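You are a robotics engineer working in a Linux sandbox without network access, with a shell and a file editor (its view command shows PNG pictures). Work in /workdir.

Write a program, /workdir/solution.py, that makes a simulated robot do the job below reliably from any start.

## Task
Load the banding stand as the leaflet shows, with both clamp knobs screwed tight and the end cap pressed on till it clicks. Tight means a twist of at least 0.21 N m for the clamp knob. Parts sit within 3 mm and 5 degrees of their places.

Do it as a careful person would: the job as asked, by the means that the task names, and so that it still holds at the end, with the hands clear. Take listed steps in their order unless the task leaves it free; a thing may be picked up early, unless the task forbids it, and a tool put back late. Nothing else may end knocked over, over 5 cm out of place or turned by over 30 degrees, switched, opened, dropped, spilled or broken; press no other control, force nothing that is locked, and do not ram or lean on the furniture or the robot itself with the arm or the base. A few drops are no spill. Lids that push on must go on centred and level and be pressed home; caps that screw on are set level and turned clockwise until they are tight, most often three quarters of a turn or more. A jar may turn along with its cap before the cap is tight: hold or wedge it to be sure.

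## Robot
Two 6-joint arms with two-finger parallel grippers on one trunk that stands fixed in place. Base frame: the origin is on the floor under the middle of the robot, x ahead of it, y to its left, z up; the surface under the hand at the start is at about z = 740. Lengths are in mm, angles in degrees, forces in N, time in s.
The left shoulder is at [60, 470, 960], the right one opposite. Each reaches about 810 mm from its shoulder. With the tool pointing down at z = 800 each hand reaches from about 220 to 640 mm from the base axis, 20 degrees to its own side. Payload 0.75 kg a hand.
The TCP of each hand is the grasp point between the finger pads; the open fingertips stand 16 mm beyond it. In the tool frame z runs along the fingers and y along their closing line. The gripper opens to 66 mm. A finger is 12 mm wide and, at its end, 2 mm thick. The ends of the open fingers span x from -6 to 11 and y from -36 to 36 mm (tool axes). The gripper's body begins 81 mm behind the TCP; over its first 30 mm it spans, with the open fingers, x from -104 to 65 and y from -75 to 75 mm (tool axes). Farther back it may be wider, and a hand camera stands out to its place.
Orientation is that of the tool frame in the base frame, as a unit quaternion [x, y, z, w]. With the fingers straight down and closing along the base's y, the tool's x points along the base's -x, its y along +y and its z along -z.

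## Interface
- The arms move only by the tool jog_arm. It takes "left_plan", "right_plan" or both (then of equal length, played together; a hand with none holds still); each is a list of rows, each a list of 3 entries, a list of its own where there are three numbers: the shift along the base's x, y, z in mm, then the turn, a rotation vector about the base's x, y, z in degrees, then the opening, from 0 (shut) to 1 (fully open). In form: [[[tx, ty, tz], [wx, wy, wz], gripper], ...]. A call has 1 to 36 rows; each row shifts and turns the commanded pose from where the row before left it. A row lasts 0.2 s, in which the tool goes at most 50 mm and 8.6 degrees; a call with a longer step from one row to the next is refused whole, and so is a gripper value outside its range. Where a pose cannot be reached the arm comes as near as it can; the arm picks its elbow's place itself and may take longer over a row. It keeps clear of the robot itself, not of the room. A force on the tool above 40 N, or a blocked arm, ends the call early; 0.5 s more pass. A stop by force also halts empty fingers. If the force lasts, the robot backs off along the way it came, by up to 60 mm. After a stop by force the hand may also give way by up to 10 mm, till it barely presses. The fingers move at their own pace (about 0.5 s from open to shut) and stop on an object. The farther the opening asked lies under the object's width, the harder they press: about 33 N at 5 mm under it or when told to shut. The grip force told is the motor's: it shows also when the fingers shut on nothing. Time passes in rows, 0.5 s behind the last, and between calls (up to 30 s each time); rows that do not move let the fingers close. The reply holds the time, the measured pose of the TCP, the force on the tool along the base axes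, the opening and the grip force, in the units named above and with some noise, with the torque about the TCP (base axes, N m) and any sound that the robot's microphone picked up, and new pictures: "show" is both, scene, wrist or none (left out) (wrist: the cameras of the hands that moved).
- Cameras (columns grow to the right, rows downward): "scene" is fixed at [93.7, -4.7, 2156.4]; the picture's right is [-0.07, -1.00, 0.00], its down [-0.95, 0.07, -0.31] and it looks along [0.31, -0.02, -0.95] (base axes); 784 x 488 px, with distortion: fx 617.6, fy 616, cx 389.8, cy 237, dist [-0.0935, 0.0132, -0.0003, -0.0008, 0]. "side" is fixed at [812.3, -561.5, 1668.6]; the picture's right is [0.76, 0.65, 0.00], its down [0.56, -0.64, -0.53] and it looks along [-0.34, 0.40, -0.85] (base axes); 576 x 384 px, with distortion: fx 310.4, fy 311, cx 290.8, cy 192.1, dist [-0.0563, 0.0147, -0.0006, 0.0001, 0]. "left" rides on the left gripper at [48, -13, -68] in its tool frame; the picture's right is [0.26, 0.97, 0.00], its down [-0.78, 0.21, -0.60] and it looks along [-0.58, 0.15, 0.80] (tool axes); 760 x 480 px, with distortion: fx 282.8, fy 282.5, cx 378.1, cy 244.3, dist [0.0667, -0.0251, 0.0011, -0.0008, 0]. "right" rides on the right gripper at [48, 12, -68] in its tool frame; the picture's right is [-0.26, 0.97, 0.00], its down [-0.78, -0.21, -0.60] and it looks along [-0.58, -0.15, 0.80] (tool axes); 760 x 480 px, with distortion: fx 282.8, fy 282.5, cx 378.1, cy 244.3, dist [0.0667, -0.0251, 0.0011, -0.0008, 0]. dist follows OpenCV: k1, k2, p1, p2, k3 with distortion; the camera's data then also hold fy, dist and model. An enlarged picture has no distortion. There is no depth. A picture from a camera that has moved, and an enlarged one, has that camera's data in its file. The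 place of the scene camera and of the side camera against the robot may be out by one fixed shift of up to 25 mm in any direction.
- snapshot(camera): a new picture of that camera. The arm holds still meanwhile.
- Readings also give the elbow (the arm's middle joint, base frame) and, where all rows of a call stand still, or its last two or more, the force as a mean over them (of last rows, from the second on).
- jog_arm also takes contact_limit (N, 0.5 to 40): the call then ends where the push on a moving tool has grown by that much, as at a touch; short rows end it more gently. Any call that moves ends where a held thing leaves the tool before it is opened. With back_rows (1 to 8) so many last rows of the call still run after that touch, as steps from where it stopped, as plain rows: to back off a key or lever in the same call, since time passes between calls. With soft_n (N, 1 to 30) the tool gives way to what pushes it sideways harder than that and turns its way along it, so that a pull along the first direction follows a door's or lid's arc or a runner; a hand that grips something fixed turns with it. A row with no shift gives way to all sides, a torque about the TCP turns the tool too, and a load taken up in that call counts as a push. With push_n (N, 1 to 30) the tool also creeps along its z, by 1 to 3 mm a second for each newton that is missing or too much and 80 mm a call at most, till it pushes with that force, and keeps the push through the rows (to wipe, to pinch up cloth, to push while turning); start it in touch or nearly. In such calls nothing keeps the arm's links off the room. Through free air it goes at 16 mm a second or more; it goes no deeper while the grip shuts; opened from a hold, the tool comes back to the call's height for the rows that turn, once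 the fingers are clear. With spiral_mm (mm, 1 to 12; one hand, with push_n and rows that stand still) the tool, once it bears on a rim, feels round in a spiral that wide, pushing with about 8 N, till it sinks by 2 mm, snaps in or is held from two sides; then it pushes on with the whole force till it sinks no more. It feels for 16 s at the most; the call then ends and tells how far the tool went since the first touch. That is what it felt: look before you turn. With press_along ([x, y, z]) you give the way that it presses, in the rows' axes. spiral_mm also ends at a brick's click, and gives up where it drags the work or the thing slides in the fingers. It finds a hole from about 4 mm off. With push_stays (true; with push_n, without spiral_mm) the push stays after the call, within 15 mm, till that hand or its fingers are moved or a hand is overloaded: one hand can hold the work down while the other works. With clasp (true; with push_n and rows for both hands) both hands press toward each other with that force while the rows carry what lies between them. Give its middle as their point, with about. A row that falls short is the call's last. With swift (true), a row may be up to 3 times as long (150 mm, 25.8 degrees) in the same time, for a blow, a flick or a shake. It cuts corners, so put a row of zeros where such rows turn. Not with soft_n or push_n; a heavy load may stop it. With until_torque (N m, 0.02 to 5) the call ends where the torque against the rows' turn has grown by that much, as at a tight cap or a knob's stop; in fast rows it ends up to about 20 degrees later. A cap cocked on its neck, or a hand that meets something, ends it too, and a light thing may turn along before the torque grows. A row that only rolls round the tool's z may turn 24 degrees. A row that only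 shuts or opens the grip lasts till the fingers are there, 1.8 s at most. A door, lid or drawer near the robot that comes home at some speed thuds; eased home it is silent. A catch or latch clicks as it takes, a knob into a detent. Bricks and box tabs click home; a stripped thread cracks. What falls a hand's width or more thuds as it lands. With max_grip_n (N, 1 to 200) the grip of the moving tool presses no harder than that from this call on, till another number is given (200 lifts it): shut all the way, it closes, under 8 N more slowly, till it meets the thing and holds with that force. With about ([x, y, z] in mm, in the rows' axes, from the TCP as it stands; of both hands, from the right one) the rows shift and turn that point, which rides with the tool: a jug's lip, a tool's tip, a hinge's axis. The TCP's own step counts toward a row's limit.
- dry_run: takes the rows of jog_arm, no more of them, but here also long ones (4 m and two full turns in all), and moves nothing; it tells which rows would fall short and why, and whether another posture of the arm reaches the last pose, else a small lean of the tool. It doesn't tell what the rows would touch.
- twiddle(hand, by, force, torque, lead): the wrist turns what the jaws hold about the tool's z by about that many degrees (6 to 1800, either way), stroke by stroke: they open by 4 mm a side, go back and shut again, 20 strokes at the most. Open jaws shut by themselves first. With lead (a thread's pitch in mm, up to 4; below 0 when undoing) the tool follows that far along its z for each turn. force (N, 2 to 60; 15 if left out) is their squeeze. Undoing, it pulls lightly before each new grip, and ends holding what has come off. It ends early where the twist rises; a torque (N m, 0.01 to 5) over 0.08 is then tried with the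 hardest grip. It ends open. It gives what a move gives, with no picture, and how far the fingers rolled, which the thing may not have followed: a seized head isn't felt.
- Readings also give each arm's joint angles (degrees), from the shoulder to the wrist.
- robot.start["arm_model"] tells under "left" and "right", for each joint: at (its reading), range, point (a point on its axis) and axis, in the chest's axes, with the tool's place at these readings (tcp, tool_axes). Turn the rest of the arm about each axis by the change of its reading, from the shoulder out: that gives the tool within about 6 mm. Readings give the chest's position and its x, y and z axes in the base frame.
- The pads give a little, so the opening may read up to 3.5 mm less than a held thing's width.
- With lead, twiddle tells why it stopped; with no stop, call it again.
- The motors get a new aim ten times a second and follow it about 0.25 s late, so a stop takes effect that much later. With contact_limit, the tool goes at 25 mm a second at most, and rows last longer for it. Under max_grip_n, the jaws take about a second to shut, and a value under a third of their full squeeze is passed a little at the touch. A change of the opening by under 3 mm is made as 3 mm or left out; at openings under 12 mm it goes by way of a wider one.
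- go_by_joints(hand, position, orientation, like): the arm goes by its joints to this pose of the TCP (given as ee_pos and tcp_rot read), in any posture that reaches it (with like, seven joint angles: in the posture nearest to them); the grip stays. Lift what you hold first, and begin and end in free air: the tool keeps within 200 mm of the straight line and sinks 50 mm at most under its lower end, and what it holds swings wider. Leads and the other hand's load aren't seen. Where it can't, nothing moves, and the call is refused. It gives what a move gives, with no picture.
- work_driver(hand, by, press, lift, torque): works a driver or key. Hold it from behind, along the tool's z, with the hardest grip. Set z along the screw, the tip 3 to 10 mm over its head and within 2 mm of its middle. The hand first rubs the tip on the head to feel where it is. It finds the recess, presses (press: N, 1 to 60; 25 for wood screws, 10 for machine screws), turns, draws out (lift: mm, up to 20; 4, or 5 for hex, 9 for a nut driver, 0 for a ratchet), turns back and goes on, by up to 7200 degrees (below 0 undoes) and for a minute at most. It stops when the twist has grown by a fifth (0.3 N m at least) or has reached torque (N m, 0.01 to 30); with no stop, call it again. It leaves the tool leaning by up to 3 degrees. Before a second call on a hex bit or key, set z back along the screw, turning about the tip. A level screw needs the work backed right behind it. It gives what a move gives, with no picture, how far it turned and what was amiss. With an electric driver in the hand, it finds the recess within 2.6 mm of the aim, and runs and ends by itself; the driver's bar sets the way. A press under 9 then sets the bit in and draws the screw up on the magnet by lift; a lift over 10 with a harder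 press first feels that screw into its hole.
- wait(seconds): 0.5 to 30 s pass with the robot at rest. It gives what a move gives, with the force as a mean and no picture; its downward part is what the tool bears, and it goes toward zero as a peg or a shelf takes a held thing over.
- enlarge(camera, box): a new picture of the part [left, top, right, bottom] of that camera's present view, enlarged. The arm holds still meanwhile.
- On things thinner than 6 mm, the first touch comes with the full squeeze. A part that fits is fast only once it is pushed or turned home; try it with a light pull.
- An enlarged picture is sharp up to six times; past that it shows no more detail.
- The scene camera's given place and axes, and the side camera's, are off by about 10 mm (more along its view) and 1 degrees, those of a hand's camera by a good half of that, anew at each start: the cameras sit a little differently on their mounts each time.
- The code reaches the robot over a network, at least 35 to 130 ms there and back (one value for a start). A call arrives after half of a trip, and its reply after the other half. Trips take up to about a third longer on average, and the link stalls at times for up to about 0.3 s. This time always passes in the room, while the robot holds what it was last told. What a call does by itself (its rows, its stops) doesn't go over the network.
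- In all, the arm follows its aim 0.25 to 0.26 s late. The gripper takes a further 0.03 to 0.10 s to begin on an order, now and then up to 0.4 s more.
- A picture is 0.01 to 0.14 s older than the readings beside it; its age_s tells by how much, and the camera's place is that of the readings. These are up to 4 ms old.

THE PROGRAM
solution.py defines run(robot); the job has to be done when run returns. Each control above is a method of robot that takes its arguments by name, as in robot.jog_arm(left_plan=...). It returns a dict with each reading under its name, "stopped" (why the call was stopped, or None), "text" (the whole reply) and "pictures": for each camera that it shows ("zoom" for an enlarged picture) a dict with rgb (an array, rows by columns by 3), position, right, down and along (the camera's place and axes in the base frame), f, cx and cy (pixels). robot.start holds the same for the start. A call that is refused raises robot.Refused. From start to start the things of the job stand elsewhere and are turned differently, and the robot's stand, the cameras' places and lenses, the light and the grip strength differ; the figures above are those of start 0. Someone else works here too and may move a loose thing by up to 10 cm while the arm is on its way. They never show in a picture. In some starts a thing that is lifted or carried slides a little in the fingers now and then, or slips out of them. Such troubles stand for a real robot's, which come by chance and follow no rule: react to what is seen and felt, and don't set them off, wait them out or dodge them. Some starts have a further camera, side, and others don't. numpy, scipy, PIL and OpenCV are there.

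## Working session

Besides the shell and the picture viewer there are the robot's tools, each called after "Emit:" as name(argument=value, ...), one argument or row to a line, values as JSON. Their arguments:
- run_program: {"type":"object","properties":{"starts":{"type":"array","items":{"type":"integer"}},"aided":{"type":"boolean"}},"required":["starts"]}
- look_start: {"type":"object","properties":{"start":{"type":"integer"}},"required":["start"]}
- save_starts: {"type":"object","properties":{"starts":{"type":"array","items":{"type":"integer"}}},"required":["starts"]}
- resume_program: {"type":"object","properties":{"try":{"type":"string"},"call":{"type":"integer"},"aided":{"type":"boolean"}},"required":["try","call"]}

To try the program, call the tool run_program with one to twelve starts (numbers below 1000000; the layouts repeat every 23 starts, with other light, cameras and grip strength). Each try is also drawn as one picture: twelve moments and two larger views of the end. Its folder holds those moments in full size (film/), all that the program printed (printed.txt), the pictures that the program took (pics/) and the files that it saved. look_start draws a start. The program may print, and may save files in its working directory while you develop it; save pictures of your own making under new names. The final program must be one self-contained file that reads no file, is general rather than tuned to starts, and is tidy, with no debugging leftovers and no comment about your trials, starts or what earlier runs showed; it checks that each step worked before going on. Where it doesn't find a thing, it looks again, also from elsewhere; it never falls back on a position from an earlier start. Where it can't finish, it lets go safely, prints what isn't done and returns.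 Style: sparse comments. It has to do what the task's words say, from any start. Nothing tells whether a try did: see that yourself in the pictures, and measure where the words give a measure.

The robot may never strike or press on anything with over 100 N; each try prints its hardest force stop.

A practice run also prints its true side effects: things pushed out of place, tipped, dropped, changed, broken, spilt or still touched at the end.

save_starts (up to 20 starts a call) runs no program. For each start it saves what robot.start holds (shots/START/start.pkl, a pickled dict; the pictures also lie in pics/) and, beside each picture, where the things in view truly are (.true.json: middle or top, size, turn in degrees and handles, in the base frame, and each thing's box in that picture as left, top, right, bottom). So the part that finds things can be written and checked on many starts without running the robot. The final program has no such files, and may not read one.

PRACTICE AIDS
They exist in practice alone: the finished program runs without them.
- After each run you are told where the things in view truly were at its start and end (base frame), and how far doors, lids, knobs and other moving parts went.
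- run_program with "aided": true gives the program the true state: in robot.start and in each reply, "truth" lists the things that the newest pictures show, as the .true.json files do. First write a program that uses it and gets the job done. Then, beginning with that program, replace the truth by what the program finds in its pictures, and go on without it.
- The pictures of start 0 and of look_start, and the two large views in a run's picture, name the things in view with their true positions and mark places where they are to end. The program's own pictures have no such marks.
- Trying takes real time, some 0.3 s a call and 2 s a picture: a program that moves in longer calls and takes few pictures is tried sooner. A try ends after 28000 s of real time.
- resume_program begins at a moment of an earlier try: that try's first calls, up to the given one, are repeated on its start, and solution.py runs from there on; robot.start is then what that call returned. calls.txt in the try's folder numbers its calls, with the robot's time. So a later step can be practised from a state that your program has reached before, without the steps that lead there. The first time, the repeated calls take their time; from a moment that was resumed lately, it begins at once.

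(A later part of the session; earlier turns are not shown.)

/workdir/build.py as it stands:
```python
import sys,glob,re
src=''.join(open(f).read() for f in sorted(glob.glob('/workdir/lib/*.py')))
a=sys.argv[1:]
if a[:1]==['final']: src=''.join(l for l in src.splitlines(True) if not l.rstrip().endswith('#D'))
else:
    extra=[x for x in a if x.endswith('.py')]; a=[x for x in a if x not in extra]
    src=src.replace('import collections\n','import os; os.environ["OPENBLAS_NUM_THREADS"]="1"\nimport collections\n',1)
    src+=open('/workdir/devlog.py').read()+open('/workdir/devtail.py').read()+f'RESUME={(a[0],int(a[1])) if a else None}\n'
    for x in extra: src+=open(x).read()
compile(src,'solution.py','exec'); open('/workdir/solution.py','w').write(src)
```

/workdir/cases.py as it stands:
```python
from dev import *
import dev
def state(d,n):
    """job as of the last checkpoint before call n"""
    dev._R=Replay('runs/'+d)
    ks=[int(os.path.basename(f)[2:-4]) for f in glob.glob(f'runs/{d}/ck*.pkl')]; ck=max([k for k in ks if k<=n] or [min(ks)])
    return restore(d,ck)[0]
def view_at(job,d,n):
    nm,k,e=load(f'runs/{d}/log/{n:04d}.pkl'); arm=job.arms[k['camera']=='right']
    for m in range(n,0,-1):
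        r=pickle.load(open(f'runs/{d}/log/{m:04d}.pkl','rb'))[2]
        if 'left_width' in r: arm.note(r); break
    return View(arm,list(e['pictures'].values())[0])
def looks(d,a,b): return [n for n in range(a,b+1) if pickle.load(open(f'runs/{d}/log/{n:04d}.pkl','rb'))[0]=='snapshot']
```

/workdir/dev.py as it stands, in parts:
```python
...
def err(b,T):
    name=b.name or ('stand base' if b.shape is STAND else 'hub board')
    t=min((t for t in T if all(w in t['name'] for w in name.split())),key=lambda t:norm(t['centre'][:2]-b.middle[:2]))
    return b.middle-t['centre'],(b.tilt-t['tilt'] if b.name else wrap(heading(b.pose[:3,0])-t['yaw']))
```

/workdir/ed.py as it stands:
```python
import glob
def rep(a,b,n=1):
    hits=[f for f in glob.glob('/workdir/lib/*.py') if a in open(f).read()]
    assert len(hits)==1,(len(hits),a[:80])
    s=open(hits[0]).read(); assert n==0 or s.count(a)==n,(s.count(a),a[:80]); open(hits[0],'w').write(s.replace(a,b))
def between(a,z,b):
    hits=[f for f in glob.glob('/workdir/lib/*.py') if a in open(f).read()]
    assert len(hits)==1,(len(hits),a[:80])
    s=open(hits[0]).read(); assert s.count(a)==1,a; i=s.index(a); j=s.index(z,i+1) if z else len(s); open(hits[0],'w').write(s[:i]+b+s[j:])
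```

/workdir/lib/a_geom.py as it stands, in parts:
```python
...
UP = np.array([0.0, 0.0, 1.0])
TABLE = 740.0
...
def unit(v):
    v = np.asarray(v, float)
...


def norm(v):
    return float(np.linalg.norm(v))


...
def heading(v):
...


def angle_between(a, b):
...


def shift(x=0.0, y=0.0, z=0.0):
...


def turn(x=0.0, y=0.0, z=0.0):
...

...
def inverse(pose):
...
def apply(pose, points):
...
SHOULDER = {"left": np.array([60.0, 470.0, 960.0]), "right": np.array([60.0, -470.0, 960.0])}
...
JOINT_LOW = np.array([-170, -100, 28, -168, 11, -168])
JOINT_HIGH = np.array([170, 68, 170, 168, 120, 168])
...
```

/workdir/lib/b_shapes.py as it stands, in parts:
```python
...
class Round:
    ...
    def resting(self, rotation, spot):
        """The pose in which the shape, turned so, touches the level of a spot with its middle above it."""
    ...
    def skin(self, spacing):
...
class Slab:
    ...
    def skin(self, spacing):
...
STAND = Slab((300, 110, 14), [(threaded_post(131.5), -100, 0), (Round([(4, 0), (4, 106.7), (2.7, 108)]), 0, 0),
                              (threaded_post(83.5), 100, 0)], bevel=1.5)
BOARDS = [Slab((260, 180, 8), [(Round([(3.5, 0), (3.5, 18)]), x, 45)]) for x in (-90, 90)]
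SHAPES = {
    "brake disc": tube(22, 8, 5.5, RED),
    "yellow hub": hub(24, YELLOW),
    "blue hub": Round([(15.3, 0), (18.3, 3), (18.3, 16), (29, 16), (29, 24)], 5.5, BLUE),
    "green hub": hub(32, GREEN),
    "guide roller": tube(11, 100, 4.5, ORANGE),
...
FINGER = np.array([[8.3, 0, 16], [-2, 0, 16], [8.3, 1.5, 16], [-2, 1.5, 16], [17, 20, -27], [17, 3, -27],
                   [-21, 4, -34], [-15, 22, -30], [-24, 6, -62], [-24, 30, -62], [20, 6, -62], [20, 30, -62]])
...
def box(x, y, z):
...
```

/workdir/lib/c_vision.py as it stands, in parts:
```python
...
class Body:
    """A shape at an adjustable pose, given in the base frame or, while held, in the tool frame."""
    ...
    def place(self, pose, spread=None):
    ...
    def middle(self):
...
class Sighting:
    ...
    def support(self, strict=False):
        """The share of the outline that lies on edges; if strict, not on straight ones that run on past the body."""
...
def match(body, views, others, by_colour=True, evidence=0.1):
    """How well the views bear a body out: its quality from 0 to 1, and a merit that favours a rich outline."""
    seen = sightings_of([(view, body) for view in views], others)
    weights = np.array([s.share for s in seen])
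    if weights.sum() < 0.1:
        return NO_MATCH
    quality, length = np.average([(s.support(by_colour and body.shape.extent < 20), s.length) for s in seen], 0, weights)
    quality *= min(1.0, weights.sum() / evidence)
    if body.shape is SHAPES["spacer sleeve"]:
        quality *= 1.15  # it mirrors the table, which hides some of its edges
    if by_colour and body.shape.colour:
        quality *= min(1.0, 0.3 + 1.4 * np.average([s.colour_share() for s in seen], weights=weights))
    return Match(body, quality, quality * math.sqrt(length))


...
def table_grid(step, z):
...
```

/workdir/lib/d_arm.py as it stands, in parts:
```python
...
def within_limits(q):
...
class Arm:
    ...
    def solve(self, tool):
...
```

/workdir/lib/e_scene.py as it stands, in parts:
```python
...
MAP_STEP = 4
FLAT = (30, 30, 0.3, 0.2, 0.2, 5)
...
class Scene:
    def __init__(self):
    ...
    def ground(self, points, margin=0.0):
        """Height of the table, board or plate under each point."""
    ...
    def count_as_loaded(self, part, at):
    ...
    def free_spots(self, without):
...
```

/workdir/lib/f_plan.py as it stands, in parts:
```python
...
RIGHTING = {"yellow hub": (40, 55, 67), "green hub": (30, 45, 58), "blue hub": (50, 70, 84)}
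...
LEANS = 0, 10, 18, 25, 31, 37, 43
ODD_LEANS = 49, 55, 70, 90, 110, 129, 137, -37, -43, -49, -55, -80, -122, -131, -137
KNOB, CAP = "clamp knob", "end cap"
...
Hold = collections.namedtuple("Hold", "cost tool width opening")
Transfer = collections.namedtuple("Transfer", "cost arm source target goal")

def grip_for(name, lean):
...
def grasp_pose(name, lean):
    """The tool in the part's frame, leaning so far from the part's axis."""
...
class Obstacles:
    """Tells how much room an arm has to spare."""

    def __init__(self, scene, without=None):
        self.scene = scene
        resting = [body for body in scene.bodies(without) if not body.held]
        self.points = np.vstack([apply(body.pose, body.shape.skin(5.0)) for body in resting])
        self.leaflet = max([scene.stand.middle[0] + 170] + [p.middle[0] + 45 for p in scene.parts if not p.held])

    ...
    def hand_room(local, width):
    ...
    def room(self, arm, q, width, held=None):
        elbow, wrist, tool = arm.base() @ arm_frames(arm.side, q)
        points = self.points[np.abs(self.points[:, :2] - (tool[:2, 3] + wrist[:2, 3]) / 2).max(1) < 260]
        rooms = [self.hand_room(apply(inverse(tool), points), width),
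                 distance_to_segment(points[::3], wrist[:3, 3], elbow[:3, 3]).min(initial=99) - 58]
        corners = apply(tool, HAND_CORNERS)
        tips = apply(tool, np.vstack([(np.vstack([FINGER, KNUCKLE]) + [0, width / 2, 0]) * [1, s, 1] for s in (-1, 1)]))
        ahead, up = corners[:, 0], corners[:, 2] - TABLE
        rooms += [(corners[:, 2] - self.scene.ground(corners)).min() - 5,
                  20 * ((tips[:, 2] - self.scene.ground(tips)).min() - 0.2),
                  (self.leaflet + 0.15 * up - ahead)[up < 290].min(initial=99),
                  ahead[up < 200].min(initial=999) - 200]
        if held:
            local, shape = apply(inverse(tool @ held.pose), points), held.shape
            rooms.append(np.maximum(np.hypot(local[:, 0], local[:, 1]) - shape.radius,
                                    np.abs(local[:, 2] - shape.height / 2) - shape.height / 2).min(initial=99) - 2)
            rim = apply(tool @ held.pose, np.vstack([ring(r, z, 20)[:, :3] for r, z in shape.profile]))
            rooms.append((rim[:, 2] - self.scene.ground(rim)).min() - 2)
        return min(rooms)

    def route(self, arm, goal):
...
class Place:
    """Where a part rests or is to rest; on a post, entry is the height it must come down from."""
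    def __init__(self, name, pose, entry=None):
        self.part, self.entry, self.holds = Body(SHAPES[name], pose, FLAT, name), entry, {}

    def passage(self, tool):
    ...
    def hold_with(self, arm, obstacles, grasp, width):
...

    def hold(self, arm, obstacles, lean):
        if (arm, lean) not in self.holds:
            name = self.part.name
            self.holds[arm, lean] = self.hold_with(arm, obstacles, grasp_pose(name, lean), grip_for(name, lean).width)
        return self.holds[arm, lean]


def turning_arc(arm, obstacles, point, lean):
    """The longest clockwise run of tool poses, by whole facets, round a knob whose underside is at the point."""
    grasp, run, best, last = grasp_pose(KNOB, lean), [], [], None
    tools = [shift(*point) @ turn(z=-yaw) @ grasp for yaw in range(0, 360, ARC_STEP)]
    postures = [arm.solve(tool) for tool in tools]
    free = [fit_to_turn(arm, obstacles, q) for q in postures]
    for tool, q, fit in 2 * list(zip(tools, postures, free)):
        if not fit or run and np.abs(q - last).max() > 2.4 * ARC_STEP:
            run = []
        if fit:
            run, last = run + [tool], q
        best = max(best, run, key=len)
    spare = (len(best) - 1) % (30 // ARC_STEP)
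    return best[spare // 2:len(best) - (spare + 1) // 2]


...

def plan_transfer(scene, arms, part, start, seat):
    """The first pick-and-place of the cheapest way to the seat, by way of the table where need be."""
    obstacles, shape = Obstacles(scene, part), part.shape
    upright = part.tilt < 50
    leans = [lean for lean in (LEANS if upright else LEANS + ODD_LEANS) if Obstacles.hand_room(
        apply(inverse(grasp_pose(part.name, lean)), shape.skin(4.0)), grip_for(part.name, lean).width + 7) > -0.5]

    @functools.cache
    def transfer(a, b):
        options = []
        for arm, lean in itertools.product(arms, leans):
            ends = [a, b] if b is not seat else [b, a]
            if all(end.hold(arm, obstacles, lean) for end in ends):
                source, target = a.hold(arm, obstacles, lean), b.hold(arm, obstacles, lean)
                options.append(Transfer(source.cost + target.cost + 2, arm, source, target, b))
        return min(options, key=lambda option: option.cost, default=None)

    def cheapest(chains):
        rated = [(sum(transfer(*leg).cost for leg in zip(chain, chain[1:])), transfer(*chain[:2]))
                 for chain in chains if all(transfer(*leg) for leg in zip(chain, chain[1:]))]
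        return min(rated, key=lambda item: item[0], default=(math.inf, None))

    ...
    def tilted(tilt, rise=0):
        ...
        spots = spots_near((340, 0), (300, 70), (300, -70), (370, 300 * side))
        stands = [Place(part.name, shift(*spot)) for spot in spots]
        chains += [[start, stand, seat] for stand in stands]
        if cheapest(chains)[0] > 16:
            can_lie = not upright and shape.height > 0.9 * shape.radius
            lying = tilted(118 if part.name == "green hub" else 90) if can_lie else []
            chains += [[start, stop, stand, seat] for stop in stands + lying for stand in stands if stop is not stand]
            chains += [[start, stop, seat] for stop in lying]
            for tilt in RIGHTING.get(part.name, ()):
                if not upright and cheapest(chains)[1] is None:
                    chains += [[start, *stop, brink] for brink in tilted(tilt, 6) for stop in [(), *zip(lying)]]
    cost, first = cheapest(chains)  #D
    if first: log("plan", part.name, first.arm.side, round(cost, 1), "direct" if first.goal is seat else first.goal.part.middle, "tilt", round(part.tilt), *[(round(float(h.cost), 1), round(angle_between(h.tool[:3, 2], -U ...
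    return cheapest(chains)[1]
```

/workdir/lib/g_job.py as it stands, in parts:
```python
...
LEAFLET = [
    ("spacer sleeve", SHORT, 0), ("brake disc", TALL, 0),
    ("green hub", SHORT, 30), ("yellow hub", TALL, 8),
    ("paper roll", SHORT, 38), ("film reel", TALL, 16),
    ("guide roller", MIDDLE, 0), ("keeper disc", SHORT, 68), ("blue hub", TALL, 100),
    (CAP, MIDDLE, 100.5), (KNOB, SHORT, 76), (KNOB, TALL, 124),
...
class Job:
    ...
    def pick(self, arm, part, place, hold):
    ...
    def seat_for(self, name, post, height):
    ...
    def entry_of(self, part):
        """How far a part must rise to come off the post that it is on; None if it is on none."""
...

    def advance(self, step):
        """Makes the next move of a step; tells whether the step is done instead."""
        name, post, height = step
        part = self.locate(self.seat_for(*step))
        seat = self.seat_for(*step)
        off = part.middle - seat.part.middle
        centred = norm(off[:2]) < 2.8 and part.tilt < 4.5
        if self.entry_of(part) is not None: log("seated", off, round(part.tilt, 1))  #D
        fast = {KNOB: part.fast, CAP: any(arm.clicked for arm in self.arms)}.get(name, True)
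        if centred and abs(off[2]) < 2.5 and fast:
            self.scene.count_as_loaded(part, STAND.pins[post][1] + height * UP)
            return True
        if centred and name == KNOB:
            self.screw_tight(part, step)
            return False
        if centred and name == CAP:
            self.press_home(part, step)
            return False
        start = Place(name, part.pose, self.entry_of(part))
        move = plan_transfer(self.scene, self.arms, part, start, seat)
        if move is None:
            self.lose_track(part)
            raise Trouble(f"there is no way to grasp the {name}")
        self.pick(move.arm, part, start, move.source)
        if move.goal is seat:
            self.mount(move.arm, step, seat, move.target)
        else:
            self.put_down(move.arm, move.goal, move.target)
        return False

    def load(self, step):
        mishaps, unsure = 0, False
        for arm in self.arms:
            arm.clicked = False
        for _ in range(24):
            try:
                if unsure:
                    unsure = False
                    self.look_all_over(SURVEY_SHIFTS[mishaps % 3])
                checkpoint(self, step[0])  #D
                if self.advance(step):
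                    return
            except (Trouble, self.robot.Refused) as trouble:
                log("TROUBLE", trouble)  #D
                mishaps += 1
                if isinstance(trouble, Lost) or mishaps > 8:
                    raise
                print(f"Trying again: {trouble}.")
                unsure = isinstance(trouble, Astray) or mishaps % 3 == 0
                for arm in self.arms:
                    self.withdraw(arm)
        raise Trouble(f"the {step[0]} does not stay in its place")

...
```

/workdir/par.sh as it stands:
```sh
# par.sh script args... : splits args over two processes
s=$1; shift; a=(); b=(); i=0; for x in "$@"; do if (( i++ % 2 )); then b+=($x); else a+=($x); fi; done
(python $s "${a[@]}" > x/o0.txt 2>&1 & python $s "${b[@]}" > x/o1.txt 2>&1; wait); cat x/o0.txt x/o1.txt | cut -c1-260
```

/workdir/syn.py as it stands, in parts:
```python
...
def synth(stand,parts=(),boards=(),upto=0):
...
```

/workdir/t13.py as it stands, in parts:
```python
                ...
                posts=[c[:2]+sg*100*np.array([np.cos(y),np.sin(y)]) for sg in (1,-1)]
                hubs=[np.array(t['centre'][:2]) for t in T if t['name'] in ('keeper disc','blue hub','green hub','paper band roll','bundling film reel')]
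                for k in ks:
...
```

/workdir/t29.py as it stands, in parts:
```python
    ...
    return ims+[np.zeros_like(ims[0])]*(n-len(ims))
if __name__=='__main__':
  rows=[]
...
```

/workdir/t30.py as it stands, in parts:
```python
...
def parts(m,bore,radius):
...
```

```bash
cd /workdir && cat > t35.py <<'E'
from cases import *
import dev; dev.log=lambda *a:None
job=state('038_start15',352); sc=job.scene
if len(sc.parts)<2: job=state('038_start15',338); sc=job.scene
print([(p.name,p.middle,round(p.tilt),p.pose[:3,2]) for p in sc.parts],[(s.middle,round(heading(s.pose[:3,0]))) for s in sc.slabs])
part=min(sc.parts,key=lambda p:p.middle[1])
ob=Obstacles(sc,part); seat=job.seat_for(*LEAFLET[10]); st=Place(part.name,part.pose); print('leaflet',ob.leaflet)
arm=job.arms[1]
for lean in LEANS:
    print(lean,[(h:=p.hold(arm,ob,lean)) and round(h.cost,1) for p in (st,seat)],end=' ')
    out=[]
    for yaw in range(0,360,10):
        tool=part.pose@turn(z=yaw)@grasp_pose(KNOB,lean); width=31.4
        tips=apply(tool, box(FINGER[:2, 0], (-width / 2 - 7, width / 2 + 7), [16])); lift=(sc.ground(tips)+1.2-tips[:,2]).max()
        t=shift(z=np.clip(lift,0,2.5))@tool
        path=[arm.solve(p) for p in st.passage(t)]
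        if lift<3.5: out.append((yaw,round(lift,1),round(angle_between(t[:3,2],-UP)),''.join(str(int(within_limits(q))) for q in path),round(min(ob.room(arm,q,38.4) for q in path if q is not None),1) if path[-1] is not None else None))
    print(str(out).replace('np.float64',''))
print(JOINT_LOW,JOINT_HIGH,FINGER)
for n in (2,10,20,30,40,50):
  for t in pickle.load(open(f'runs/038_start15/log/{n:04d}.pkl','rb'))[2].get('truth',[]):
    if 'knob' in t['name'] and t['centre'][1]<0: print({k:v for k,v in t.items() if k in('centre','tilt','size','yaw')}); break
E
python t35.py | cut -c1-420
```

```text
[('clamp knob', array([432.8 , 393.57, 755.59]), 0, array([0., 0., 1.])), ('clamp knob', array([ 655.35, -213.02,  752.25]), 38, array([ 0.62, -0.01,  0.78]))] [(array([514.79, 341.6 , 747.8 ]), 104), (array([ 557.48, -309.36,  747.9 ]), -90), (array([545.7 ,  -2.93, 754.74]), -86)]
leaflet 715.7046448438426
0 [None, None] [(0, (-4.6), 38, '00000', None), (10, (-2.2), 38, '00000', None), (20, (0.0), 38, '00000', None), (30, (2.0), 38, '00000', None), (150, (1.8), 38, '00000', None), (160, (-0.2), 38, '00000', None), (170, (-2.4), 38, '00000', None), (180, (-4.6), 38, '00000', None), (190, (-2.2), 38, '00000', None), (200, (0.0), 38, '00000', None), (210, (2.0), 38, '00000', None), (330, (1.8), 38, '00000', None), (340, (
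10 [None, np.float64(4.3)] [(0, (-4.8), 28, '00000', None), (10, (-2.4), 29, '00000', None), (20, (-0.2), 29, '00000', None), (30, (1.7), 30, '00000', None), (40, (3.2), 31, '00000', None), (140, (2.5), 47, '00000', None), (150, (0.7), 47, '00000', None), (160, (-1.4), 48, '00000', None), (170, (-3.7), 48, '00000', None), (180, (-5.9), 48, '00000', None), (190, (-3.5), 48, '00000', None), (200, (-1.2), 48, '00000', N
18 [None, np.float64(1.7)] [(0, (-5.1), 20, '00000', None), (10, (-2.7), 21, '00000', None), (20, (-0.6), 22, '00000', None), (30, (1.2), 24, '00000', None), (40, (2.7), 27, '00000', None), (130, (3.4), 52, '00000', None), (140, (1.7), 53, '00000', None), (150, (-0.2), 55, '00000', None), (160, (-2.4), 56, '00000', None), (170, (-4.7), 56, '00000', None), (180, (-6.9), 56, '00000', None), (190, (-4.4), 56, '00000', N
25 [None, np.float64(1.8)] [(0, (-5.6), 13, '00000', None), (10, (-3.2), 15, '00000', None), (20, (-1.1), 17, '00000', None), (30, (0.7), 21, '00000', None), (40, (2.1), 25, '00000', None), (50, (3.1), 29, '00000', None), (130, (2.9), 57, '00000', None), (140, (1.2), 60, '00000', None), (150, (-0.8), 61, '00000', None), (160, (-3.0), 62, '00000', None), (170, (-5.4), 63, '00000', None), (180, (-7.6), 63, '00000', Non
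31 [None, np.float64(2.0)] [(0, (-6.2), 7, '00000', None), (10, (-3.8), 10, '00000', None), (20, (-1.7), 14, '00000', None), (30, (0.1), 19, '00000', None), (40, (1.5), 24, '00000', None), (50, (3.2), 29, '00000', None), (130, (2.6), 62, '00000', None), (140, (0.8), 65, '0000', None), (150, (-1.2), 67, '0000', None), (160, (-3.5), 68, '0000', None), (170, (-5.9), 69, '0000', None), (180, (-8.0), 69, '0000', None), (1
37 [None, np.float64(2.3)] [(0, (-6.9), 1, '00000', None), (10, (-4.6), 7, '00000', None), (20, (-2.4), 13, '00000', None), (30, (-0.2), 19, '00000', None), (40, (1.7), 25, '00000', None), (50, (3.4), 30, '00000', None), (130, (2.4), 68, '0000', None), (140, (0.6), 70, '0000', None), (150, (-1.5), 73, '0000', None), (160, (-3.8), 74, '0000', None), (170, (-6.2), 75, '0000', None), (180, (-8.4), 75, '0000', None), (19
43 [None, np.float64(3.0)] [(0, (-7.0), 5, '00000', None), (10, (-4.6), 8, '00000', None), (20, (-2.2), 14, '00000', None), (30, (-0.1), 20, '00000', None), (40, (1.8), 26, '00000', None), (50, (3.5), 33, '00000', None), (130, (2.3), 73, '0000', None), (140, (0.5), 76, '0000', None), (150, (-1.7), 78, '0000', None), (160, (-3.9), 80, '0000', None), (170, (-6.4), 81, '0000', None), (180, (-8.6), 81, '0000', None), (19
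[-170 -100   28 -168   11 -168] [170  68 170 168 120 168] [[  8.3   0.   16. ]
 [ -2.    0.   16. ]
 [  8.3   1.5  16. ]
 [ -2.    1.5  16. ]
 [ 17.   20.  -27. ]
 [ 17.    3.  -27. ]
 [-21.    4.  -34. ]
 [-15.   22.  -30. ]
 [-24.    6.  -62. ]
 [-24.   30.  -62. ]
 [ 20.    6.  -62. ]
 [ 20.   30.  -62. ]]
{'centre': [654.0, -215.0, 752.0], 'size': [32.0, 32.0, 15.0], 'yaw': -150.0, 'tilt': 38}
{'centre': [654.0, -215.0, 752.0], 'size': [32.0, 32.0, 15.0], 'yaw': -150.0, 'tilt': 38}
{'centre': [654.0, -215.0, 752.0], 'size': [32.0, 32.0, 15.0], 'yaw': -150.0, 'tilt': 38}
{'centre': [654.0, -215.0, 752.0], 'size': [32.0, 32.0, 15.0], 'yaw': -150.0, 'tilt': 38}
{'centre': [654.0, -215.0, 752.0], 'size': [32.0, 32.0, 15.0], 'yaw': -150.0, 'tilt': 38}
{'centre': [654.0, -215.0, 752.0], 'size': [32.0, 32.0, 15.0], 'yaw': -150.0, 'tilt': 38}
```

Emit:
save_starts(
  starts=[12,13,14,15,16,17,18,19,20,21,22],
)

```text
shots/12: start.pkl, pics/000_scene.true.json, pics/000_right.true.json, pics/000_left.true.json, pics/000_side.true.json
shots/13: start.pkl, pics/000_scene.true.json, pics/000_right.true.json, pics/000_left.true.json, pics/000_side.true.json
shots/14: start.pkl, pics/000_scene.true.json, pics/000_right.true.json, pics/000_left.true.json, pics/000_side.true.json
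shots/15: start.pkl, pics/000_scene.true.json, pics/000_right.true.json, pics/000_left.true.json, pics/000_side.true.json
shots/16: start.pkl, pics/000_scene.true.json, pics/000_right.true.json, pics/000_left.true.json, pics/000_side.true.json
shots/17: start.pkl, pics/000_scene.true.json, pics/000_right.true.json, pics/000_left.true.json, pics/000_side.true.json
shots/18: start.pkl, pics/000_scene.true.json, pics/000_right.true.json, pics/000_left.true.json, pics/000_side.true.json
shots/19: start.pkl, pics/000_scene.true.json, pics/000_right.true.json, pics/000_left.true.json, pics/000_side.true.json
shots/20: start.pkl, pics/000_scene.true.json, pics/000_right.true.json, pics/000_left.true.json, pics/000_side.true.json
shots/21: start.pkl, pics/000_scene.true.json, pics/000_right.true.json, pics/000_left.true.json, pics/000_side.true.json
shots/22: start.pkl, pics/000_scene.true.json, pics/000_right.true.json, pics/000_left.true.json, pics/000_side.true.json
```

```bash
cd /workdir && cat > t40.py <<'E'
from dev import *
def layout(n):
    T={}
    for m in [k for k in map(int,os.listdir('shots')) if k%23==n]:
        for f in glob.glob(f'shots/{m}/**/*.true.json',recursive=True):
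            J=json.load(open(f)); J=J if isinstance(J,list) else J.get('things',J)
            for t in J:
                c=t.get('centre') or t.get('middle')
                if not any(k[0]==t['name'] and norm(np.subtract(k[1],c))<15 for k in T): T[t['name'],tuple(c)]=t
    return [(k[0].replace('bundling ','').replace('band ',''),np.array(k[1]),t.get('yaw',0),t.get('tilt',0)) for k,t in T.items()]
if __name__=='__main__':
  R={}
  for n in range(23):
    L=layout(n); B=[l for l in L if l[0]=='hub board']
    for nm,c,yaw,tilt in L:
        if nm in SHAPES:
            b=min(B,key=lambda b:norm(b[1]-c)); loc=apply(inverse(shift(*b[1])@turn(z=b[2])),c)[:2]
            R.setdefault(nm,[]).append([(np.abs(loc)-BOARDS[0].half).max(),min(norm((c-s)[:2]) for s in SHOULDER.values()),tilt,c[0]])
    if len(L)!=15: print(n,len(L))
  for nm,v in R.items():
    v=np.array(v); print(f'{nm:14s} out',np.percentile(v[:,0],[0,50,100]).round(),'reach',np.percentile(v[:,1],[0,50,100]).round(),'tilts',sorted(int(t) for t in v[:,2] if t>3))
  print(BOARDS[0].half,BOARDS[0].height)
E
python t40.py; sed -n '/def resting/,/^$/p' lib/b_shapes.py; sed -n '/def withdraw/,/def seat_for/p' lib/g_job.py
```

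```text
1 16
6 16
17 14
22 14
brake disc     out [-41. -40. 446.] reach [443. 545. 602.] tilts [13]
yellow hub     out [-48.  -9.  37.] reach [326. 436. 544.] tilts [10, 10, 14, 15]
film reel      out [-40.  12. 645.] reach [465. 579. 664.] tilts [10, 11, 11, 11, 12, 12, 12, 12, 12, 12, 90, 90]
blue hub       out [-46. -45. 535.] reach [436. 491. 537.] tilts [20]
guide roller   out [-41. -40. 436.] reach [553. 622. 677.] tilts []
spacer sleeve  out [-74.  -1.  36.] reach [271. 518. 684.] tilts [90, 90, 90, 90, 90, 90]
green hub      out [-45.   1. 680.] reach [362. 422. 567.] tilts [10, 10, 10, 11, 11, 12, 12, 14, 14, 15, 15]
paper roll     out [-73. -10.  21.] reach [433. 543. 620.] tilts [9, 10, 11, 11, 11, 12, 12, 13, 15, 16]
keeper disc    out [-79.  -5.  17.] reach [322. 432. 582.] tilts [10, 11, 11, 11, 11, 13, 14, 16, 16]
clamp knob     out [-75. -17. 526.] reach [355. 564. 650.] tilts [13, 14, 34, 37, 38, 38, 38, 38, 39, 39]
end cap        out [-89.  -4.  30.] reach [335. 530. 606.] tilts [88]
[130.  90.] 8
    def resting(self, rotation, spot):
        """The pose in which the shape, turned so, touches the level of a spot with its middle above it."""
        lowest = min(z * rotation[2, 2] - r * norm(rotation[2, :2]) for r, z in self.profile)
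        return shift(*spot[:2] - apply(rotation, self.middle)[:2], spot[2] - lowest) @ rotation

    def withdraw(self, arm):
        """Gets a hand empty and clear after a mishap."""
        def rise():
            tool = arm.tool
            if tool[2, 3] < TABLE + 190:
                arm.follow([arm.raised(arm.q, tool[2, 3] + height) for height in range(10, 51, 10)])

        if arm.held and arm.grasps():
            try:
                rise()
                self.set_aside(arm)
            except (Trouble, self.robot.Refused) as trouble:
                print(f"While putting it aside: {trouble}.")
        if arm.held:
            self.lose_track(self.let_go(arm, arm.width + 16))
        elif arm.opening < arm.width - 3:
            arm.release(arm.width + 16)
        rise()

    # ------------------------------------------------------------ work at the posts

    def seat_for(self, name, post, height):
```

```bash
cd /workdir && cat > t41.py <<'E'
# planner stress on random layouts
from syn import *
from t40 import layout
LAY=[L for L in map(layout,range(23)) if sum(l[0]=='hub board' for l in L)==2]
TIL={'clamp knob':(13,14,34,38,38,39),'end cap':(25,90),'spacer sleeve':(90,90,20),'blue hub':(12,20),'film reel':(11,12,12,90)}
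def clash(b,slabs):
    P=apply(b.pose,b.shape.skin(2.0))
    return any((((np.abs(apply(inverse(s.pose),P)[:,:2])<s.shape.half).all(1))&(P[:,2]<TABLE+s.shape.height-.05)).any() for s in slabs)
def make(seed):
    rg=np.random.default_rng(seed); L=LAY[seed%len(LAY)]; d=rg.uniform(-1,1,2)*[15,40]
    j=lambda l:(*(l[1][:2]+d+rg.uniform(-8,8,2)),l[2]+rg.uniform(-3,3))
    B=sorted([j(l) for l in L if l[0]=='hub board'],key=lambda b:-b[1])
    job=synth(j([l for l in L if l[0]=='stand base'][0]),(),B); sc=job.scene
    sc.cluttered[:,np.abs(table_grid(MAP_STEP,TABLE)[0,:,1]-(B[0][1]+B[1][1])/2)>520]=1
    fixed={'guide roller':(90,45),'brake disc':(90,-45),'blue hub':(0,-45)}
    for bi,names in enumerate((['guide roller','brake disc','blue hub','film reel','green hub',KNOB],['yellow hub','spacer sleeve','paper roll','keeper disc',KNOB,CAP])):
        slab=sc.slabs[bi]
        for n in names:
            sh=SHAPES[n]
            while True:
                loc=np.array(fixed[n],float) if n in fixed and (n=='guide roller' or rg.random()<.8) else rg.uniform(-1,1,2)*(slab.shape.half+22)
                out=loc-np.clip(loc,-slab.shape.half,slab.shape.half); c=apply(slab.pose,[*loc,0])
                if norm(out)==0: R=turn(z=rg.uniform(0,360))@turn(y=90*(n=='spacer sleeve' and rg.random()<.1)); b=Body(sh,sh.resting(R,c+8*UP),FLAT,n)
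                else:
                    u=slab.pose[:3,:2]@unit(out); t=rg.choice(TIL.get(n,(10,12,15))) if norm(out)<sh.radius*.8 else 0
                    R=turn(z=rg.uniform(-40,40)*(t==90))@turn(*np.cross(UP,u)*t)
                    for s in np.arange(0,90,.5):
                        b=Body(sh,sh.resting(R,c+u*(s-norm(out)*(0<t<90))),FLAT,n)
                        if not clash(b,[slab]): break
                P=apply(b.pose,sh.skin(6.0))
                if (sc.ground(P,8)>TABLE+9).any() or b.middle[0]>705: continue
                if all(np.linalg.norm(P[:,None,:2]-apply(o.pose,o.shape.skin(6.0))[:,:2],axis=-1).min()>GAP for o in sc.parts if norm(o.middle-b.middle)<160): break
            sc.parts.append(b)
    return job
GAP=12
def play(seed,stop=False):
    job=make(seed); sc=job.scene; out=[]
    for step in LEAFLET:
        seat=job.seat_for(*step); alike=sorted([p for p in sc.parts if p.name==step[0]],key=lambda p:norm(p.middle-seat.part.middle)); part=alike[0]
        for k in range(5):
            mv=plan_transfer(sc,job.arms,part,Place(part.name,part.pose),seat)
            if mv is None:
                if stop: return job,part,seat
                out.append(f'{part.name} k{k} {part.middle.round().tolist()} r{min(norm((part.middle-s)[:2]) for s in SHOULDER.values()):.0f} t{part.tilt:.0f}/{heading(part.pose[:3,2]):.0f} seat r{min(norm((seat.part.middle-s)[:2]) for s in SHOULDER.values()):.0f}'); break
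            if mv.goal is seat: break
            part.place(mv.goal.part.pose)
        else: out.append(part.name+' loops')
        if part.name==KNOB:
            part.place(seat.part.pose); ob=Obstacles(sc,part)
            a=max(len(turning_arc(arm,ob,seat.part.pose[:3,3],l)) for arm in job.arms for l in LEANS)
            if a<8: out.append(f'arc {(a-1)*5} at {part.middle.round()}')
        sc.count_as_loaded(part,STAND.pins[step[1]][1]+step[2]*UP)
    return out
if __name__=='__main__':
    for a in sys.argv[1:]:
        for seed in (range(*map(int,a.split(':'))) if ':' in a else [int(a)]):
            o=play(seed)
            if o: print(seed,'; '.join(o),flush=True)
E
time timeout 570 bash par.sh t41.py 0:40 40:80
```

```text
real	9m30.005s
user	0m0.005s
sys	0m0.002s
```

```bash
cd /workdir && cat x/o0.txt x/o1.txt | cut -c1-200; pgrep -f t41.py
```

```text
4 clamp knob k0 [634.0, 54.0, 752.0] r709 t34/-96 seat r657
8 arc 30 at [570. -44. 838.]
9 green hub k0 [650.0, 50.0, 763.0] r724 t15/-82 seat r596; clamp knob k0 [644.0, 170.0, 753.0] r656 t39/8 seat r417
11 end cap k0 [429.0, -471.0, 748.0] r369 t0/0 seat r552
18 brake disc k0 [703.0, 157.0, 748.0] r715 t12/2 seat r642
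23 clamp knob k0 [656.0, 297.0, 752.0] r621 t38/19 seat r653
30 green hub k0 [642.0, 99.0, 761.0] r690 t10/9 seat r589
39 clamp knob k0 [695.0, 177.0, 753.0] r699 t39/0 seat r650
41 clamp knob k0 [696.0, 320.0, 752.0] r654 t38/-0 seat r661
43 green hub k0 [622.0, 120.0, 761.0] r662 t10/-17 seat r552
47 green hub k0 [663.0, 74.0, 761.0] r721 t10/-36 seat r570
50 arc 30 at [587. -52. 838.]
54 film reel k0 [671.0, 118.0, 794.0] r706 t11/-3 seat r694
59 clamp knob k0 [632.0, 243.0, 753.0] r615 t39/5 seat r622
60 green hub k0 [691.0, 98.0, 763.0] r732 t15/-48 seat r437
66 end cap k0 [672.0, -424.0, 749.0] r613 t90/17 seat r674
67 brake disc k0 [645.0, 45.0, 748.0] r723 t12/-5 seat r625; green hub k0 [613.0, 139.0, 764.0] r645 t0/0 seat r494
69 green hub k0 [643.0, 195.0, 764.0] r645 t0/0 seat r451; clamp knob k0 [653.0, 129.0, 752.0] r684 t38/-4 seat r639
75 blue hub k0 [645.0, 51.0, 755.0] r720 t12/-88 seat r673
77 clamp knob k0 [594.0, -442.0, 753.0] r535 t39/-7 seat r599
```

```bash
cd /workdir && cat > x/e98.py <<'E'
from ed import *
rep('''def plan_transfer(scene, arms, part, start, seat):
    """The first pick-and-place of the cheapest way to the seat, by way of the table where need be."""
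    obstacles, shape = Obstacles(scene, part), part.shape
    upright = part.tilt < 50
    leans = [lean for lean in (LEANS if upright else LEANS + ODD_LEANS) if Obstacles.hand_room(
''','''def plan_transfer(scene, arms, part, start, seat, any_lean=False):
    """The first pick-and-place of the cheapest way to the seat, by way of the table where need be."""
    obstacles, shape, upright = Obstacles(scene, part), part.shape, part.tilt < 50
    any_lean = any_lean or not upright
    leans = [lean for lean in LEANS + ODD_LEANS * any_lean if Obstacles.hand_room(
''')
rep('''    return cheapest(chains)[1]
''','''    first = cheapest(chains)[1]
    return first if first or any_lean else plan_transfer(scene, arms, part, start, seat, True)


def plan_clearing(scene, arms, part, start, seat):
    """A pick-and-place that takes a loose neighbour out of a part's way."""
    near = [other for other in scene.parts if other is not part and norm((other.middle - part.middle)[:2]) < 200]
    near.sort(key=lambda other: norm(other.middle - part.middle) - other.shape.height)
    for gone in [[other] for other in near] + [near] * (len(near) > 1):
        cleared = copy.copy(scene)
        cleared.parts = [other for other in scene.parts if other not in gone]
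        for other in gone if plan_transfer(cleared, arms, part, start, seat) else ():
            wish = [330, math.copysign(300, other.middle[1]), TABLE]
            spots = [spot for spot in scene.free_spots(other) if norm(spot - part.middle) > 210]
            for spot in sorted(spots, key=lambda spot: norm(spot - wish))[:12:4]:
                move = plan_transfer(scene, arms, other, Place(other.name, other.pose), Place(other.name, shift(*spot)))
                if move:
                    return move
    return None
''')
rep('"cost arm source target goal"','"cost arm part start goal source target"')
rep('Transfer(source.cost + target.cost + 2, arm, source, target, b)','Transfer(source.cost + target.cost + 2, arm, part, a, b, source, target)')
rep('''        move = plan_transfer(self.scene, self.arms, part, start, seat)
        if move is None:''','''        task = self.scene, self.arms, part, Place(name, part.pose, self.entry_of(part)), seat
        move = plan_transfer(*task) or plan_clearing(*task)
        if move is None:''')
rep('''        start = Place(name, part.pose, self.entry_of(part))
''','')
rep('self.pick(move.arm, part, start, move.source)','self.pick(move.arm, move.part, move.start, move.source)')
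rep('''    quality, length = np.average([(s.support(by_colour and body.shape.extent < 20), s.length) for s in seen], 0, weights)
''','''    strict = by_colour and body.shape.extent < 20
    quality, length = np.average([(s.support(strict), s.length) for s in seen], 0, weights)
''')
E
PYTHONPATH=. python x/e98.py && python - <<'E'
s=open('/workdir/t41.py').read()
s=s.replace("mv=plan_transfer(sc,job.arms,part,Place(part.name,part.pose),seat)","task=sc,job.arms,part,Place(part.name,part.pose),seat; mv=plan_transfer(*task) or plan_clearing(*task)")
s=s.replace("            part.place(mv.goal.part.pose)","            mv.part.place(mv.goal.part.pose)\n            if mv.part is not part: out.append(f'(clear {mv.part.name} for {part.name})')")
open('/workdir/t41.py','w').write(s)
E
time timeout 570 bash par.sh t41.py 4 9 11 18 23 30 39 41 43 47 54 59 60 66 67 69 75 77
```

```text
4 clamp knob k0 [634.0, 54.0, 752.0] r709 t34/-96 seat r657
11 end cap k0 [429.0, -471.0, 748.0] r369 t0/0 seat r552
39 clamp knob k0 [695.0, 177.0, 753.0] r699 t39/0 seat r650
43 green hub k0 [622.0, 120.0, 761.0] r662 t10/-17 seat r552
60 green hub k0 [691.0, 98.0, 763.0] r732 t15/-48 seat r437
67 brake disc k0 [645.0, 45.0, 748.0] r723 t12/-5 seat r625; green hub k0 [613.0, 139.0, 764.0] r645 t0/0 seat r494
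9 green hub k0 [650.0, 50.0, 763.0] r724 t15/-82 seat r596; clamp knob k0 [644.0, 170.0, 753.0] r656 t39/8 seat r417
18 brake disc k0 [703.0, 157.0, 748.0] r715 t12/2 seat r642
30 green hub k0 [642.0, 99.0, 761.0] r690 t10/9 seat r589
41 clamp knob k0 [696.0, 320.0, 752.0] r654 t38/-0 seat r661
47 green hub k0 [663.0, 74.0, 761.0] r721 t10/-36 seat r570
66 end cap k0 [672.0, -424.0, 749.0] r613 t90/17 seat r674
69 green hub k0 [643.0, 195.0, 764.0] r645 t0/0 seat r451; clamp knob k0 [653.0, 129.0, 752.0] r684 t38/-4 seat r639
real	2m13.719s
user	4m21.198s
sys	0m0.238s
```

```bash
cd /workdir && cat > t42.py <<'E'
from t41 import *
for seed in map(int,sys.argv[1:]):
    r=play(seed,True)
    if isinstance(r,list): print(seed,'ok',r); continue
    job,part,seat=r; sc=job.scene
    print('##',seed,part.name,part.middle.round(),round(part.tilt),'near',[(o.name,round(norm((o.middle-part.middle)[:2]))) for o in sc.parts if o is not part and norm(o.middle-part.middle)<110],'pin',[round(norm((apply(s.pose,at)-part.middle)[:2])) for s in sc.slabs for p,at in s.shape.pins[:3] if norm(apply(s.pose,at)-part.middle)<110])
    ob=Obstacles(sc,part); arm=min(job.arms,key=lambda a:norm(SHOULDER[a.side]-part.middle))
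    def ok(o): st=Place(part.name,part.pose); return [l for l in LEANS+ODD_LEANS[:4] if st.hold(arm,o,l)]
    c=copy.copy(sc); c.parts=[part]; o2=Obstacles(c,part); o3=Obstacles(c,part); o3.leaflet=2000; o4=Obstacles(c,part); o4.room=lambda *a:9
    print('  leaflet',round(ob.leaflet),'all',ok(ob),'alone',ok(o2),'noleaflet',ok(o3),'reach',ok(o4),'valid',[l for l in ODD_LEANS[:4] if Obstacles.hand_room(apply(inverse(grasp_pose(part.name, l)), part.shape.skin(4.0)), grip_for(part.name, l).width + 7) > -0.5])
E
time timeout 570 bash par.sh t42.py 4 9 11 18 30 39 41 43 47 60 66 67 69
```

```text
## 4 clamp knob [634.  54. 752.] 34 near [] pin []
  leaflet 715 all [70] alone [70] noleaflet [70] reach [70, 90] valid [49, 55, 70, 90]
## 11 end cap [ 429. -471.  748.] 0 near [('clamp knob', 64)] pin []
  leaflet 684 all [] alone [] noleaflet [] reach [0, 10, 18, 25, 31, 37, 43, 49, 55] valid [49, 55, 70, 90]
## 30 green hub [642.  99. 761.] 10 near [('guide roller', 65)] pin []
  leaflet 721 all [] alone [37, 43, 49, 55] noleaflet [37, 43, 49, 55] reach [37, 43, 49, 55, 70] valid [49, 55, 70, 90]
## 41 clamp knob [696. 320. 752.] 38 near [] pin [51]
  leaflet 741 all [70] alone [70] noleaflet [70] reach [70, 90] valid [49, 55, 70, 90]
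## 47 green hub [663.  74. 761.] 10 near [('guide roller', 78)] pin []
  leaflet 748 all [] alone [55] noleaflet [55] reach [55, 70] valid [49, 55, 70, 90]
## 66 end cap [ 672. -424.  749.] 90 near [('clamp knob', 52)] pin []
  leaflet 733 all [] alone [] noleaflet [] reach [] valid [49, 55, 70, 90]
## 69 green hub [643. 195. 764.] 0 near [('guide roller', 84), ('clamp knob', 67)] pin []
  leaflet 712 all [] alone [18, 25, 31, 37, 43, 49] noleaflet [18, 25, 31, 37, 43, 49] reach [18, 25, 31, 37, 43, 49, 55] valid [49, 55, 70, 90]
## 9 green hub [650.  50. 763.] 15 near [('guide roller', 61)] pin []
  leaflet 709 all [] alone [55] noleaflet [55] reach [55, 70] valid [49, 55, 70, 90]
## 18 brake disc [703. 157. 748.] 12 near [('guide roller', 68)] pin []
  leaflet 748 all [] alone [55] noleaflet [55] reach [55, 70] valid [49, 55, 70, 90]
## 39 clamp knob [695. 177. 753.] 39 near [] pin []
  leaflet 740 all [70] alone [70] noleaflet [70] reach [70, 90] valid [49, 55, 70, 90]
## 43 green hub [622. 120. 761.] 10 near [('guide roller', 77)] pin []
  leaflet 689 all [] alone [31, 37, 43, 49, 55] noleaflet [31, 37, 43, 49, 55] reach [31, 37, 43, 49, 55, 70] valid [49, 55, 70, 90]
## 60 green hub [691.  98. 763.] 15 near [('guide roller', 61)] pin []
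  leaflet 736 all [] alone [] noleaflet [] reach [70] valid [49, 55, 70, 90]
## 67 brake disc [645.  45. 748.] 12 near [('guide roller', 64), ('green hub', 99)] pin []
  leaflet 690 all [] alone [55] noleaflet [55] reach [55, 70] valid [49, 55, 70, 90]
real	0m59.687s
user	1m29.163s
sys	0m0.182s
```

```bash
cd /workdir && sed -n '/^SHAPES/,/^STAND/p' lib/b_shapes.py; grep -n -A4 "^BOARDS\|^STAND" lib/b_shapes.py; cat > t43.py <<'E'
from t41 import *
job=make(30); sc=job.scene; r=sc.parts[0]; ob=Obstacles(sc,r); arm=job.arms[0]
print(r.middle,[l for l in LEANS+ODD_LEANS[:4] if Place(r.name,r.pose).hold(arm,ob,l)])
for sp in ((330,300),(330,100),(420,100),(300,0)): print(sp,[l for l in LEANS+ODD_LEANS[:4] if Place(r.name,shift(*sp,TABLE)).hold(arm,ob,l)])
job=make(11); sc=job.scene; c=sc.parts[-1]; print(c.name,apply(inverse(sc.slabs[1].pose),c.middle),heading(sc.slabs[1].pose[:3,0]))
E
python t43.py
```

```text
SHAPES = {
    "brake disc": tube(22, 8, 5.5, RED),
    "yellow hub": hub(24, YELLOW),
    "blue hub": Round([(15.3, 0), (18.3, 3), (18.3, 16), (29, 16), (29, 24)], 5.5, BLUE),
    "green hub": hub(32, GREEN),
    "guide roller": tube(11, 100, 4.5, ORANGE),
    "film reel": tube(28, 100, 19, PALE, [22.5]),
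    "paper roll": tube(28, 30, 19, TAN),
    "keeper disc": tube(29, 8, 5.5, WHITE),
    "clamp knob": Round([(9, 0), (9, 4), (15.7, 4), (15.7, 15)], 4.2, BLACK),
    "end cap": Dome([(9, 0), (9, 12), (5, 15)], 4.2, BLACK),
    "spacer sleeve": tube(11, 30, 5.5, None),
}

FINGER = np.array([[8.3, 0, 16], [-2, 0, 16], [8.3, 1.5, 16], [-2, 1.5, 16], [17, 20, -27], [17, 3, -27],
                   [-21, 4, -34], [-15, 22, -30], [-24, 6, -62], [-24, 30, -62], [20, 6, -62], [20, 30, -62]])
FINGER_RIM = np.array([[16.2, 18.1, -24], [8.3, 0.14, 16], [-2, 0, 16], [-19.5, 4.67, -34]])
KNUCKLE = np.array([[17, 3, -27], [17, 20, -27]]
                   + [[x, y, z] for x, z in ((27, -38), (27, -52), (20, -62), (0, -45)) for y in (3, 28)])


def box(x, y, z):
    return np.array(list(itertools.product(x, y, z)), float)


def planes_of(corners):
    return np.unique(ConvexHull(corners).equations.round(6), axis=0)


class Fingers:
    colour, middle, extent = None, np.zeros(3), 90.0

    def __init__(self, width):
        self.width = width
        self.pieces = [(piece + [0, width / 2, 0]) * [1, sign, 1] for sign in (-1, 1) for piece in (FINGER, KNUCKLE)]
        self.planes = [planes_of(piece) for piece in self.pieces]

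    def hides(self, points, eye, grow):
        return np.any([behind_hull(points, eye, planes, grow) for planes in self.planes], 0)

    def outline(self, eye, spacing):
        corners = FINGER_RIM + [0, self.width / 2, 0]
        chains = corners * [1, -1, 1], corners[::-1]
        return np.vstack([segment(a, b, 1.5 * spacing) for chain in chains for a, b in zip(chain, chain[1:])])


148:STAND = Slab((300, 110, 14), [(threaded_post(131.5), -100, 0), (Round([(4, 0), (4, 106.7), (2.7, 108)]), 0, 0),
149-                              (threaded_post(83.5), 100, 0)], bevel=1.5)
150:BOARDS = [Slab((260, 180, 8), [(Round([(3.5, 0), (3.5, 18)]), x, 45)]) for x in (-90, 90)]
151-SHAPES = {
152-    "brake disc": tube(22, 8, 5.5, RED),
153-    "yellow hub": hub(24, YELLOW),
154-    "blue hub": Round([(15.3, 0), (18.3, 3), (18.3, 16), (29, 16), (29, 24)], 5.5, BLUE),
[576.64  98.65 798.  ] [18, 25, 31, 37, 43, 49, 55]
(330, 300) [0, 10, 18, 25, 31, 37, 43, 49, 55]
(330, 100) [0, 10, 18, 25, 31, 37, 43, 49, 55]
(420, 100) [0, 10, 18, 25, 31, 37, 43, 49, 55]
(300, 0) [0, 10, 18, 25, 31, 37, 43, 49, 55]
end cap [ 58.08 -99.75   7.5 ] -95.11244349253526
```

```bash
cd /workdir && grep -n "plan_clearing" t41.py | cut -c1-120; cat > t43.py <<'E'
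from t41 import *
job,part,seat=play(30,True); sc=job.scene; st=Place(part.name,part.pose)
r=[p for p in sc.parts if 'roller' in p.name][0]; c=copy.copy(sc); c.parts=[p for p in sc.parts if p is not r]
print(bool(plan_transfer(c,job.arms,part,st,seat)),bool(plan_transfer(sc,job.arms,part,Place(part.name,part.pose),seat)))
E
python t43.py
```

```text
41:            task=sc,job.arms,part,Place(part.name,part.pose),seat; mv=plan_transfer(*task) or plan_clearing(*task)
True False
```

```bash
cd /workdir && cat > x/e99.py <<'E'
from ed import *
between('''
    def hold(self, arm, obstacles, lean):''','\n\ndef turning_arc','')
rep('self.part, self.entry, self.holds = Body(SHAPES[name], pose, FLAT, name), entry, {}','self.part, self.entry = Body(SHAPES[name], pose, FLAT, name), entry')
rep('''    def __init__(self, scene, without=None):
        self.scene = scene
''','''    def __init__(self, scene, without=None, allowance=0.0):
        self.scene, self.allowance = scene, allowance
''')
rep('        return min(rooms)\n','        return min(rooms) + self.allowance\n')
between('def plan_transfer(','    def cheapest(chains):','''def plan_transfer(scene, arms, part, start, seat, pinched=False):
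    """The first pick-and-place of the cheapest way to the seat, by way of the table where need be."""
    obstacles, shape, upright = Obstacles(scene, part, 1.4 * pinched), part.shape, part.tilt < 50
    leans = [lean for lean in LEANS + ODD_LEANS * (pinched or not upright) if Obstacles.hand_room(
        apply(inverse(grasp_pose(part.name, lean)), shape.skin(4.0)), grip_for(part.name, lean).width + 7) > -0.5]

    @functools.cache
    def hold(place, arm, lean):
        return place.hold_with(arm, obstacles, grasp_pose(part.name, lean), grip_for(part.name, lean).width)

    @functools.cache
    def transfer(a, b):
        options = []
        for arm, lean in itertools.product(arms, leans):
            ends = [a, b] if b is not seat else [b, a]
            if all(hold(end, arm, lean) for end in ends):
                source, target = hold(a, arm, lean), hold(b, arm, lean)
                options.append(Transfer(source.cost + target.cost + 2, arm, part, a, b, source, target))
        return min(options, key=lambda option: option.cost, default=None)

''')
rep('''            for tilt in RIGHTING.get(part.name, ()):
                if not upright and cheapest(chains)[1] is None:
                    chains += [[start, *stop, brink] for brink in tilted(tilt, 6) for stop in [(), *zip(lying)]]
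''','''            for tilt in RIGHTING.get(part.name, ()):
                if not upright and cheapest(chains)[1] is None:
                    chains += [[start, *stop, brink] for brink in tilted(tilt, 6) for stop in [(), *zip(lying)]]
            if pinched and cheapest(chains)[1] is None and shape.height < 1.2 * shape.radius:
                chains += [[start, brink] for brink in tilted(22, 3) if any(transfer(stand, seat) for stand in stands)]
''')
rep('first if first or any_lean else','first if first or pinched else')
E
PYTHONPATH=. python x/e99.py; cat >> dev.py <<'E'
Place.hold=lambda s,arm,ob,lean:s.hold_with(arm,ob,grasp_pose(s.part.name,lean),grip_for(s.part.name,lean).width)
E
time timeout 570 bash par.sh t41.py 4 9 11 18 30 39 41 43 47 60 66 67 69
```

```text
30 (clear guide roller for green hub)
47 (clear guide roller for green hub)
69 (clear guide roller for green hub)
9 (clear guide roller for green hub)
18 (clear guide roller for brake disc)
43 (clear guide roller for green hub)
60 green hub k0 [691.0, 98.0, 763.0] r732 t15/-48 seat r437
67 (clear guide roller for brake disc)
real	2m15.743s
user	4m26.615s
sys	0m0.168s
```

```bash
cd /workdir && grep -h "plan guide roller\|plan film reel" runs/0[23]*/out.txt | grep -v direct | awk '{print $3,$4}' | sort | uniq -c; cat > x/e100.py <<'E'
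from ed import *
rep('def advance(self, step):','def advance(self, step, tolerance):')
rep('centred = norm(off[:2]) < 2.8 and','centred = norm(off[:2]) < tolerance and')
rep('if centred and abs(off[2]) < 2.5 and fast:','if centred and -2 * tolerance < off[2] < tolerance and fast:')
rep('''        for _ in range(24):
            try:''','''        for moves in range(24):
            try:''')
rep('if self.advance(step):','if self.advance(step, min(2.5 + 0.2 * moves, 3.6)):')
E
PYTHONPATH=. python x/e100.py; ls runs/038_start15/ck*; python build.py 038_start15 338; (bash par.sh t41.py 80:140 140:200 > x/big.txt 2>&1 &)
```

```text
     17 film reel
     28 guide roller
runs/038_start15/ck113.pkl
runs/038_start15/ck129.pkl
runs/038_start15/ck151.pkl
runs/038_start15/ck167.pkl
runs/038_start15/ck193.pkl
runs/038_start15/ck215.pkl
runs/038_start15/ck240.pkl
runs/038_start15/ck264.pkl
runs/038_start15/ck283.pkl
runs/038_start15/ck303.pkl
runs/038_start15/ck326.pkl
runs/038_start15/ck338.pkl
runs/038_start15/ck339.pkl
runs/038_start15/ck352.pkl
runs/038_start15/ck425.pkl
runs/038_start15/ck426.pkl
runs/038_start15/ck439.pkl
runs/038_start15/ck512.pkl
runs/038_start15/ck513.pkl
runs/038_start15/ck526.pkl
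runs/038_start15/ck57.pkl
runs/038_start15/ck84.pkl
```

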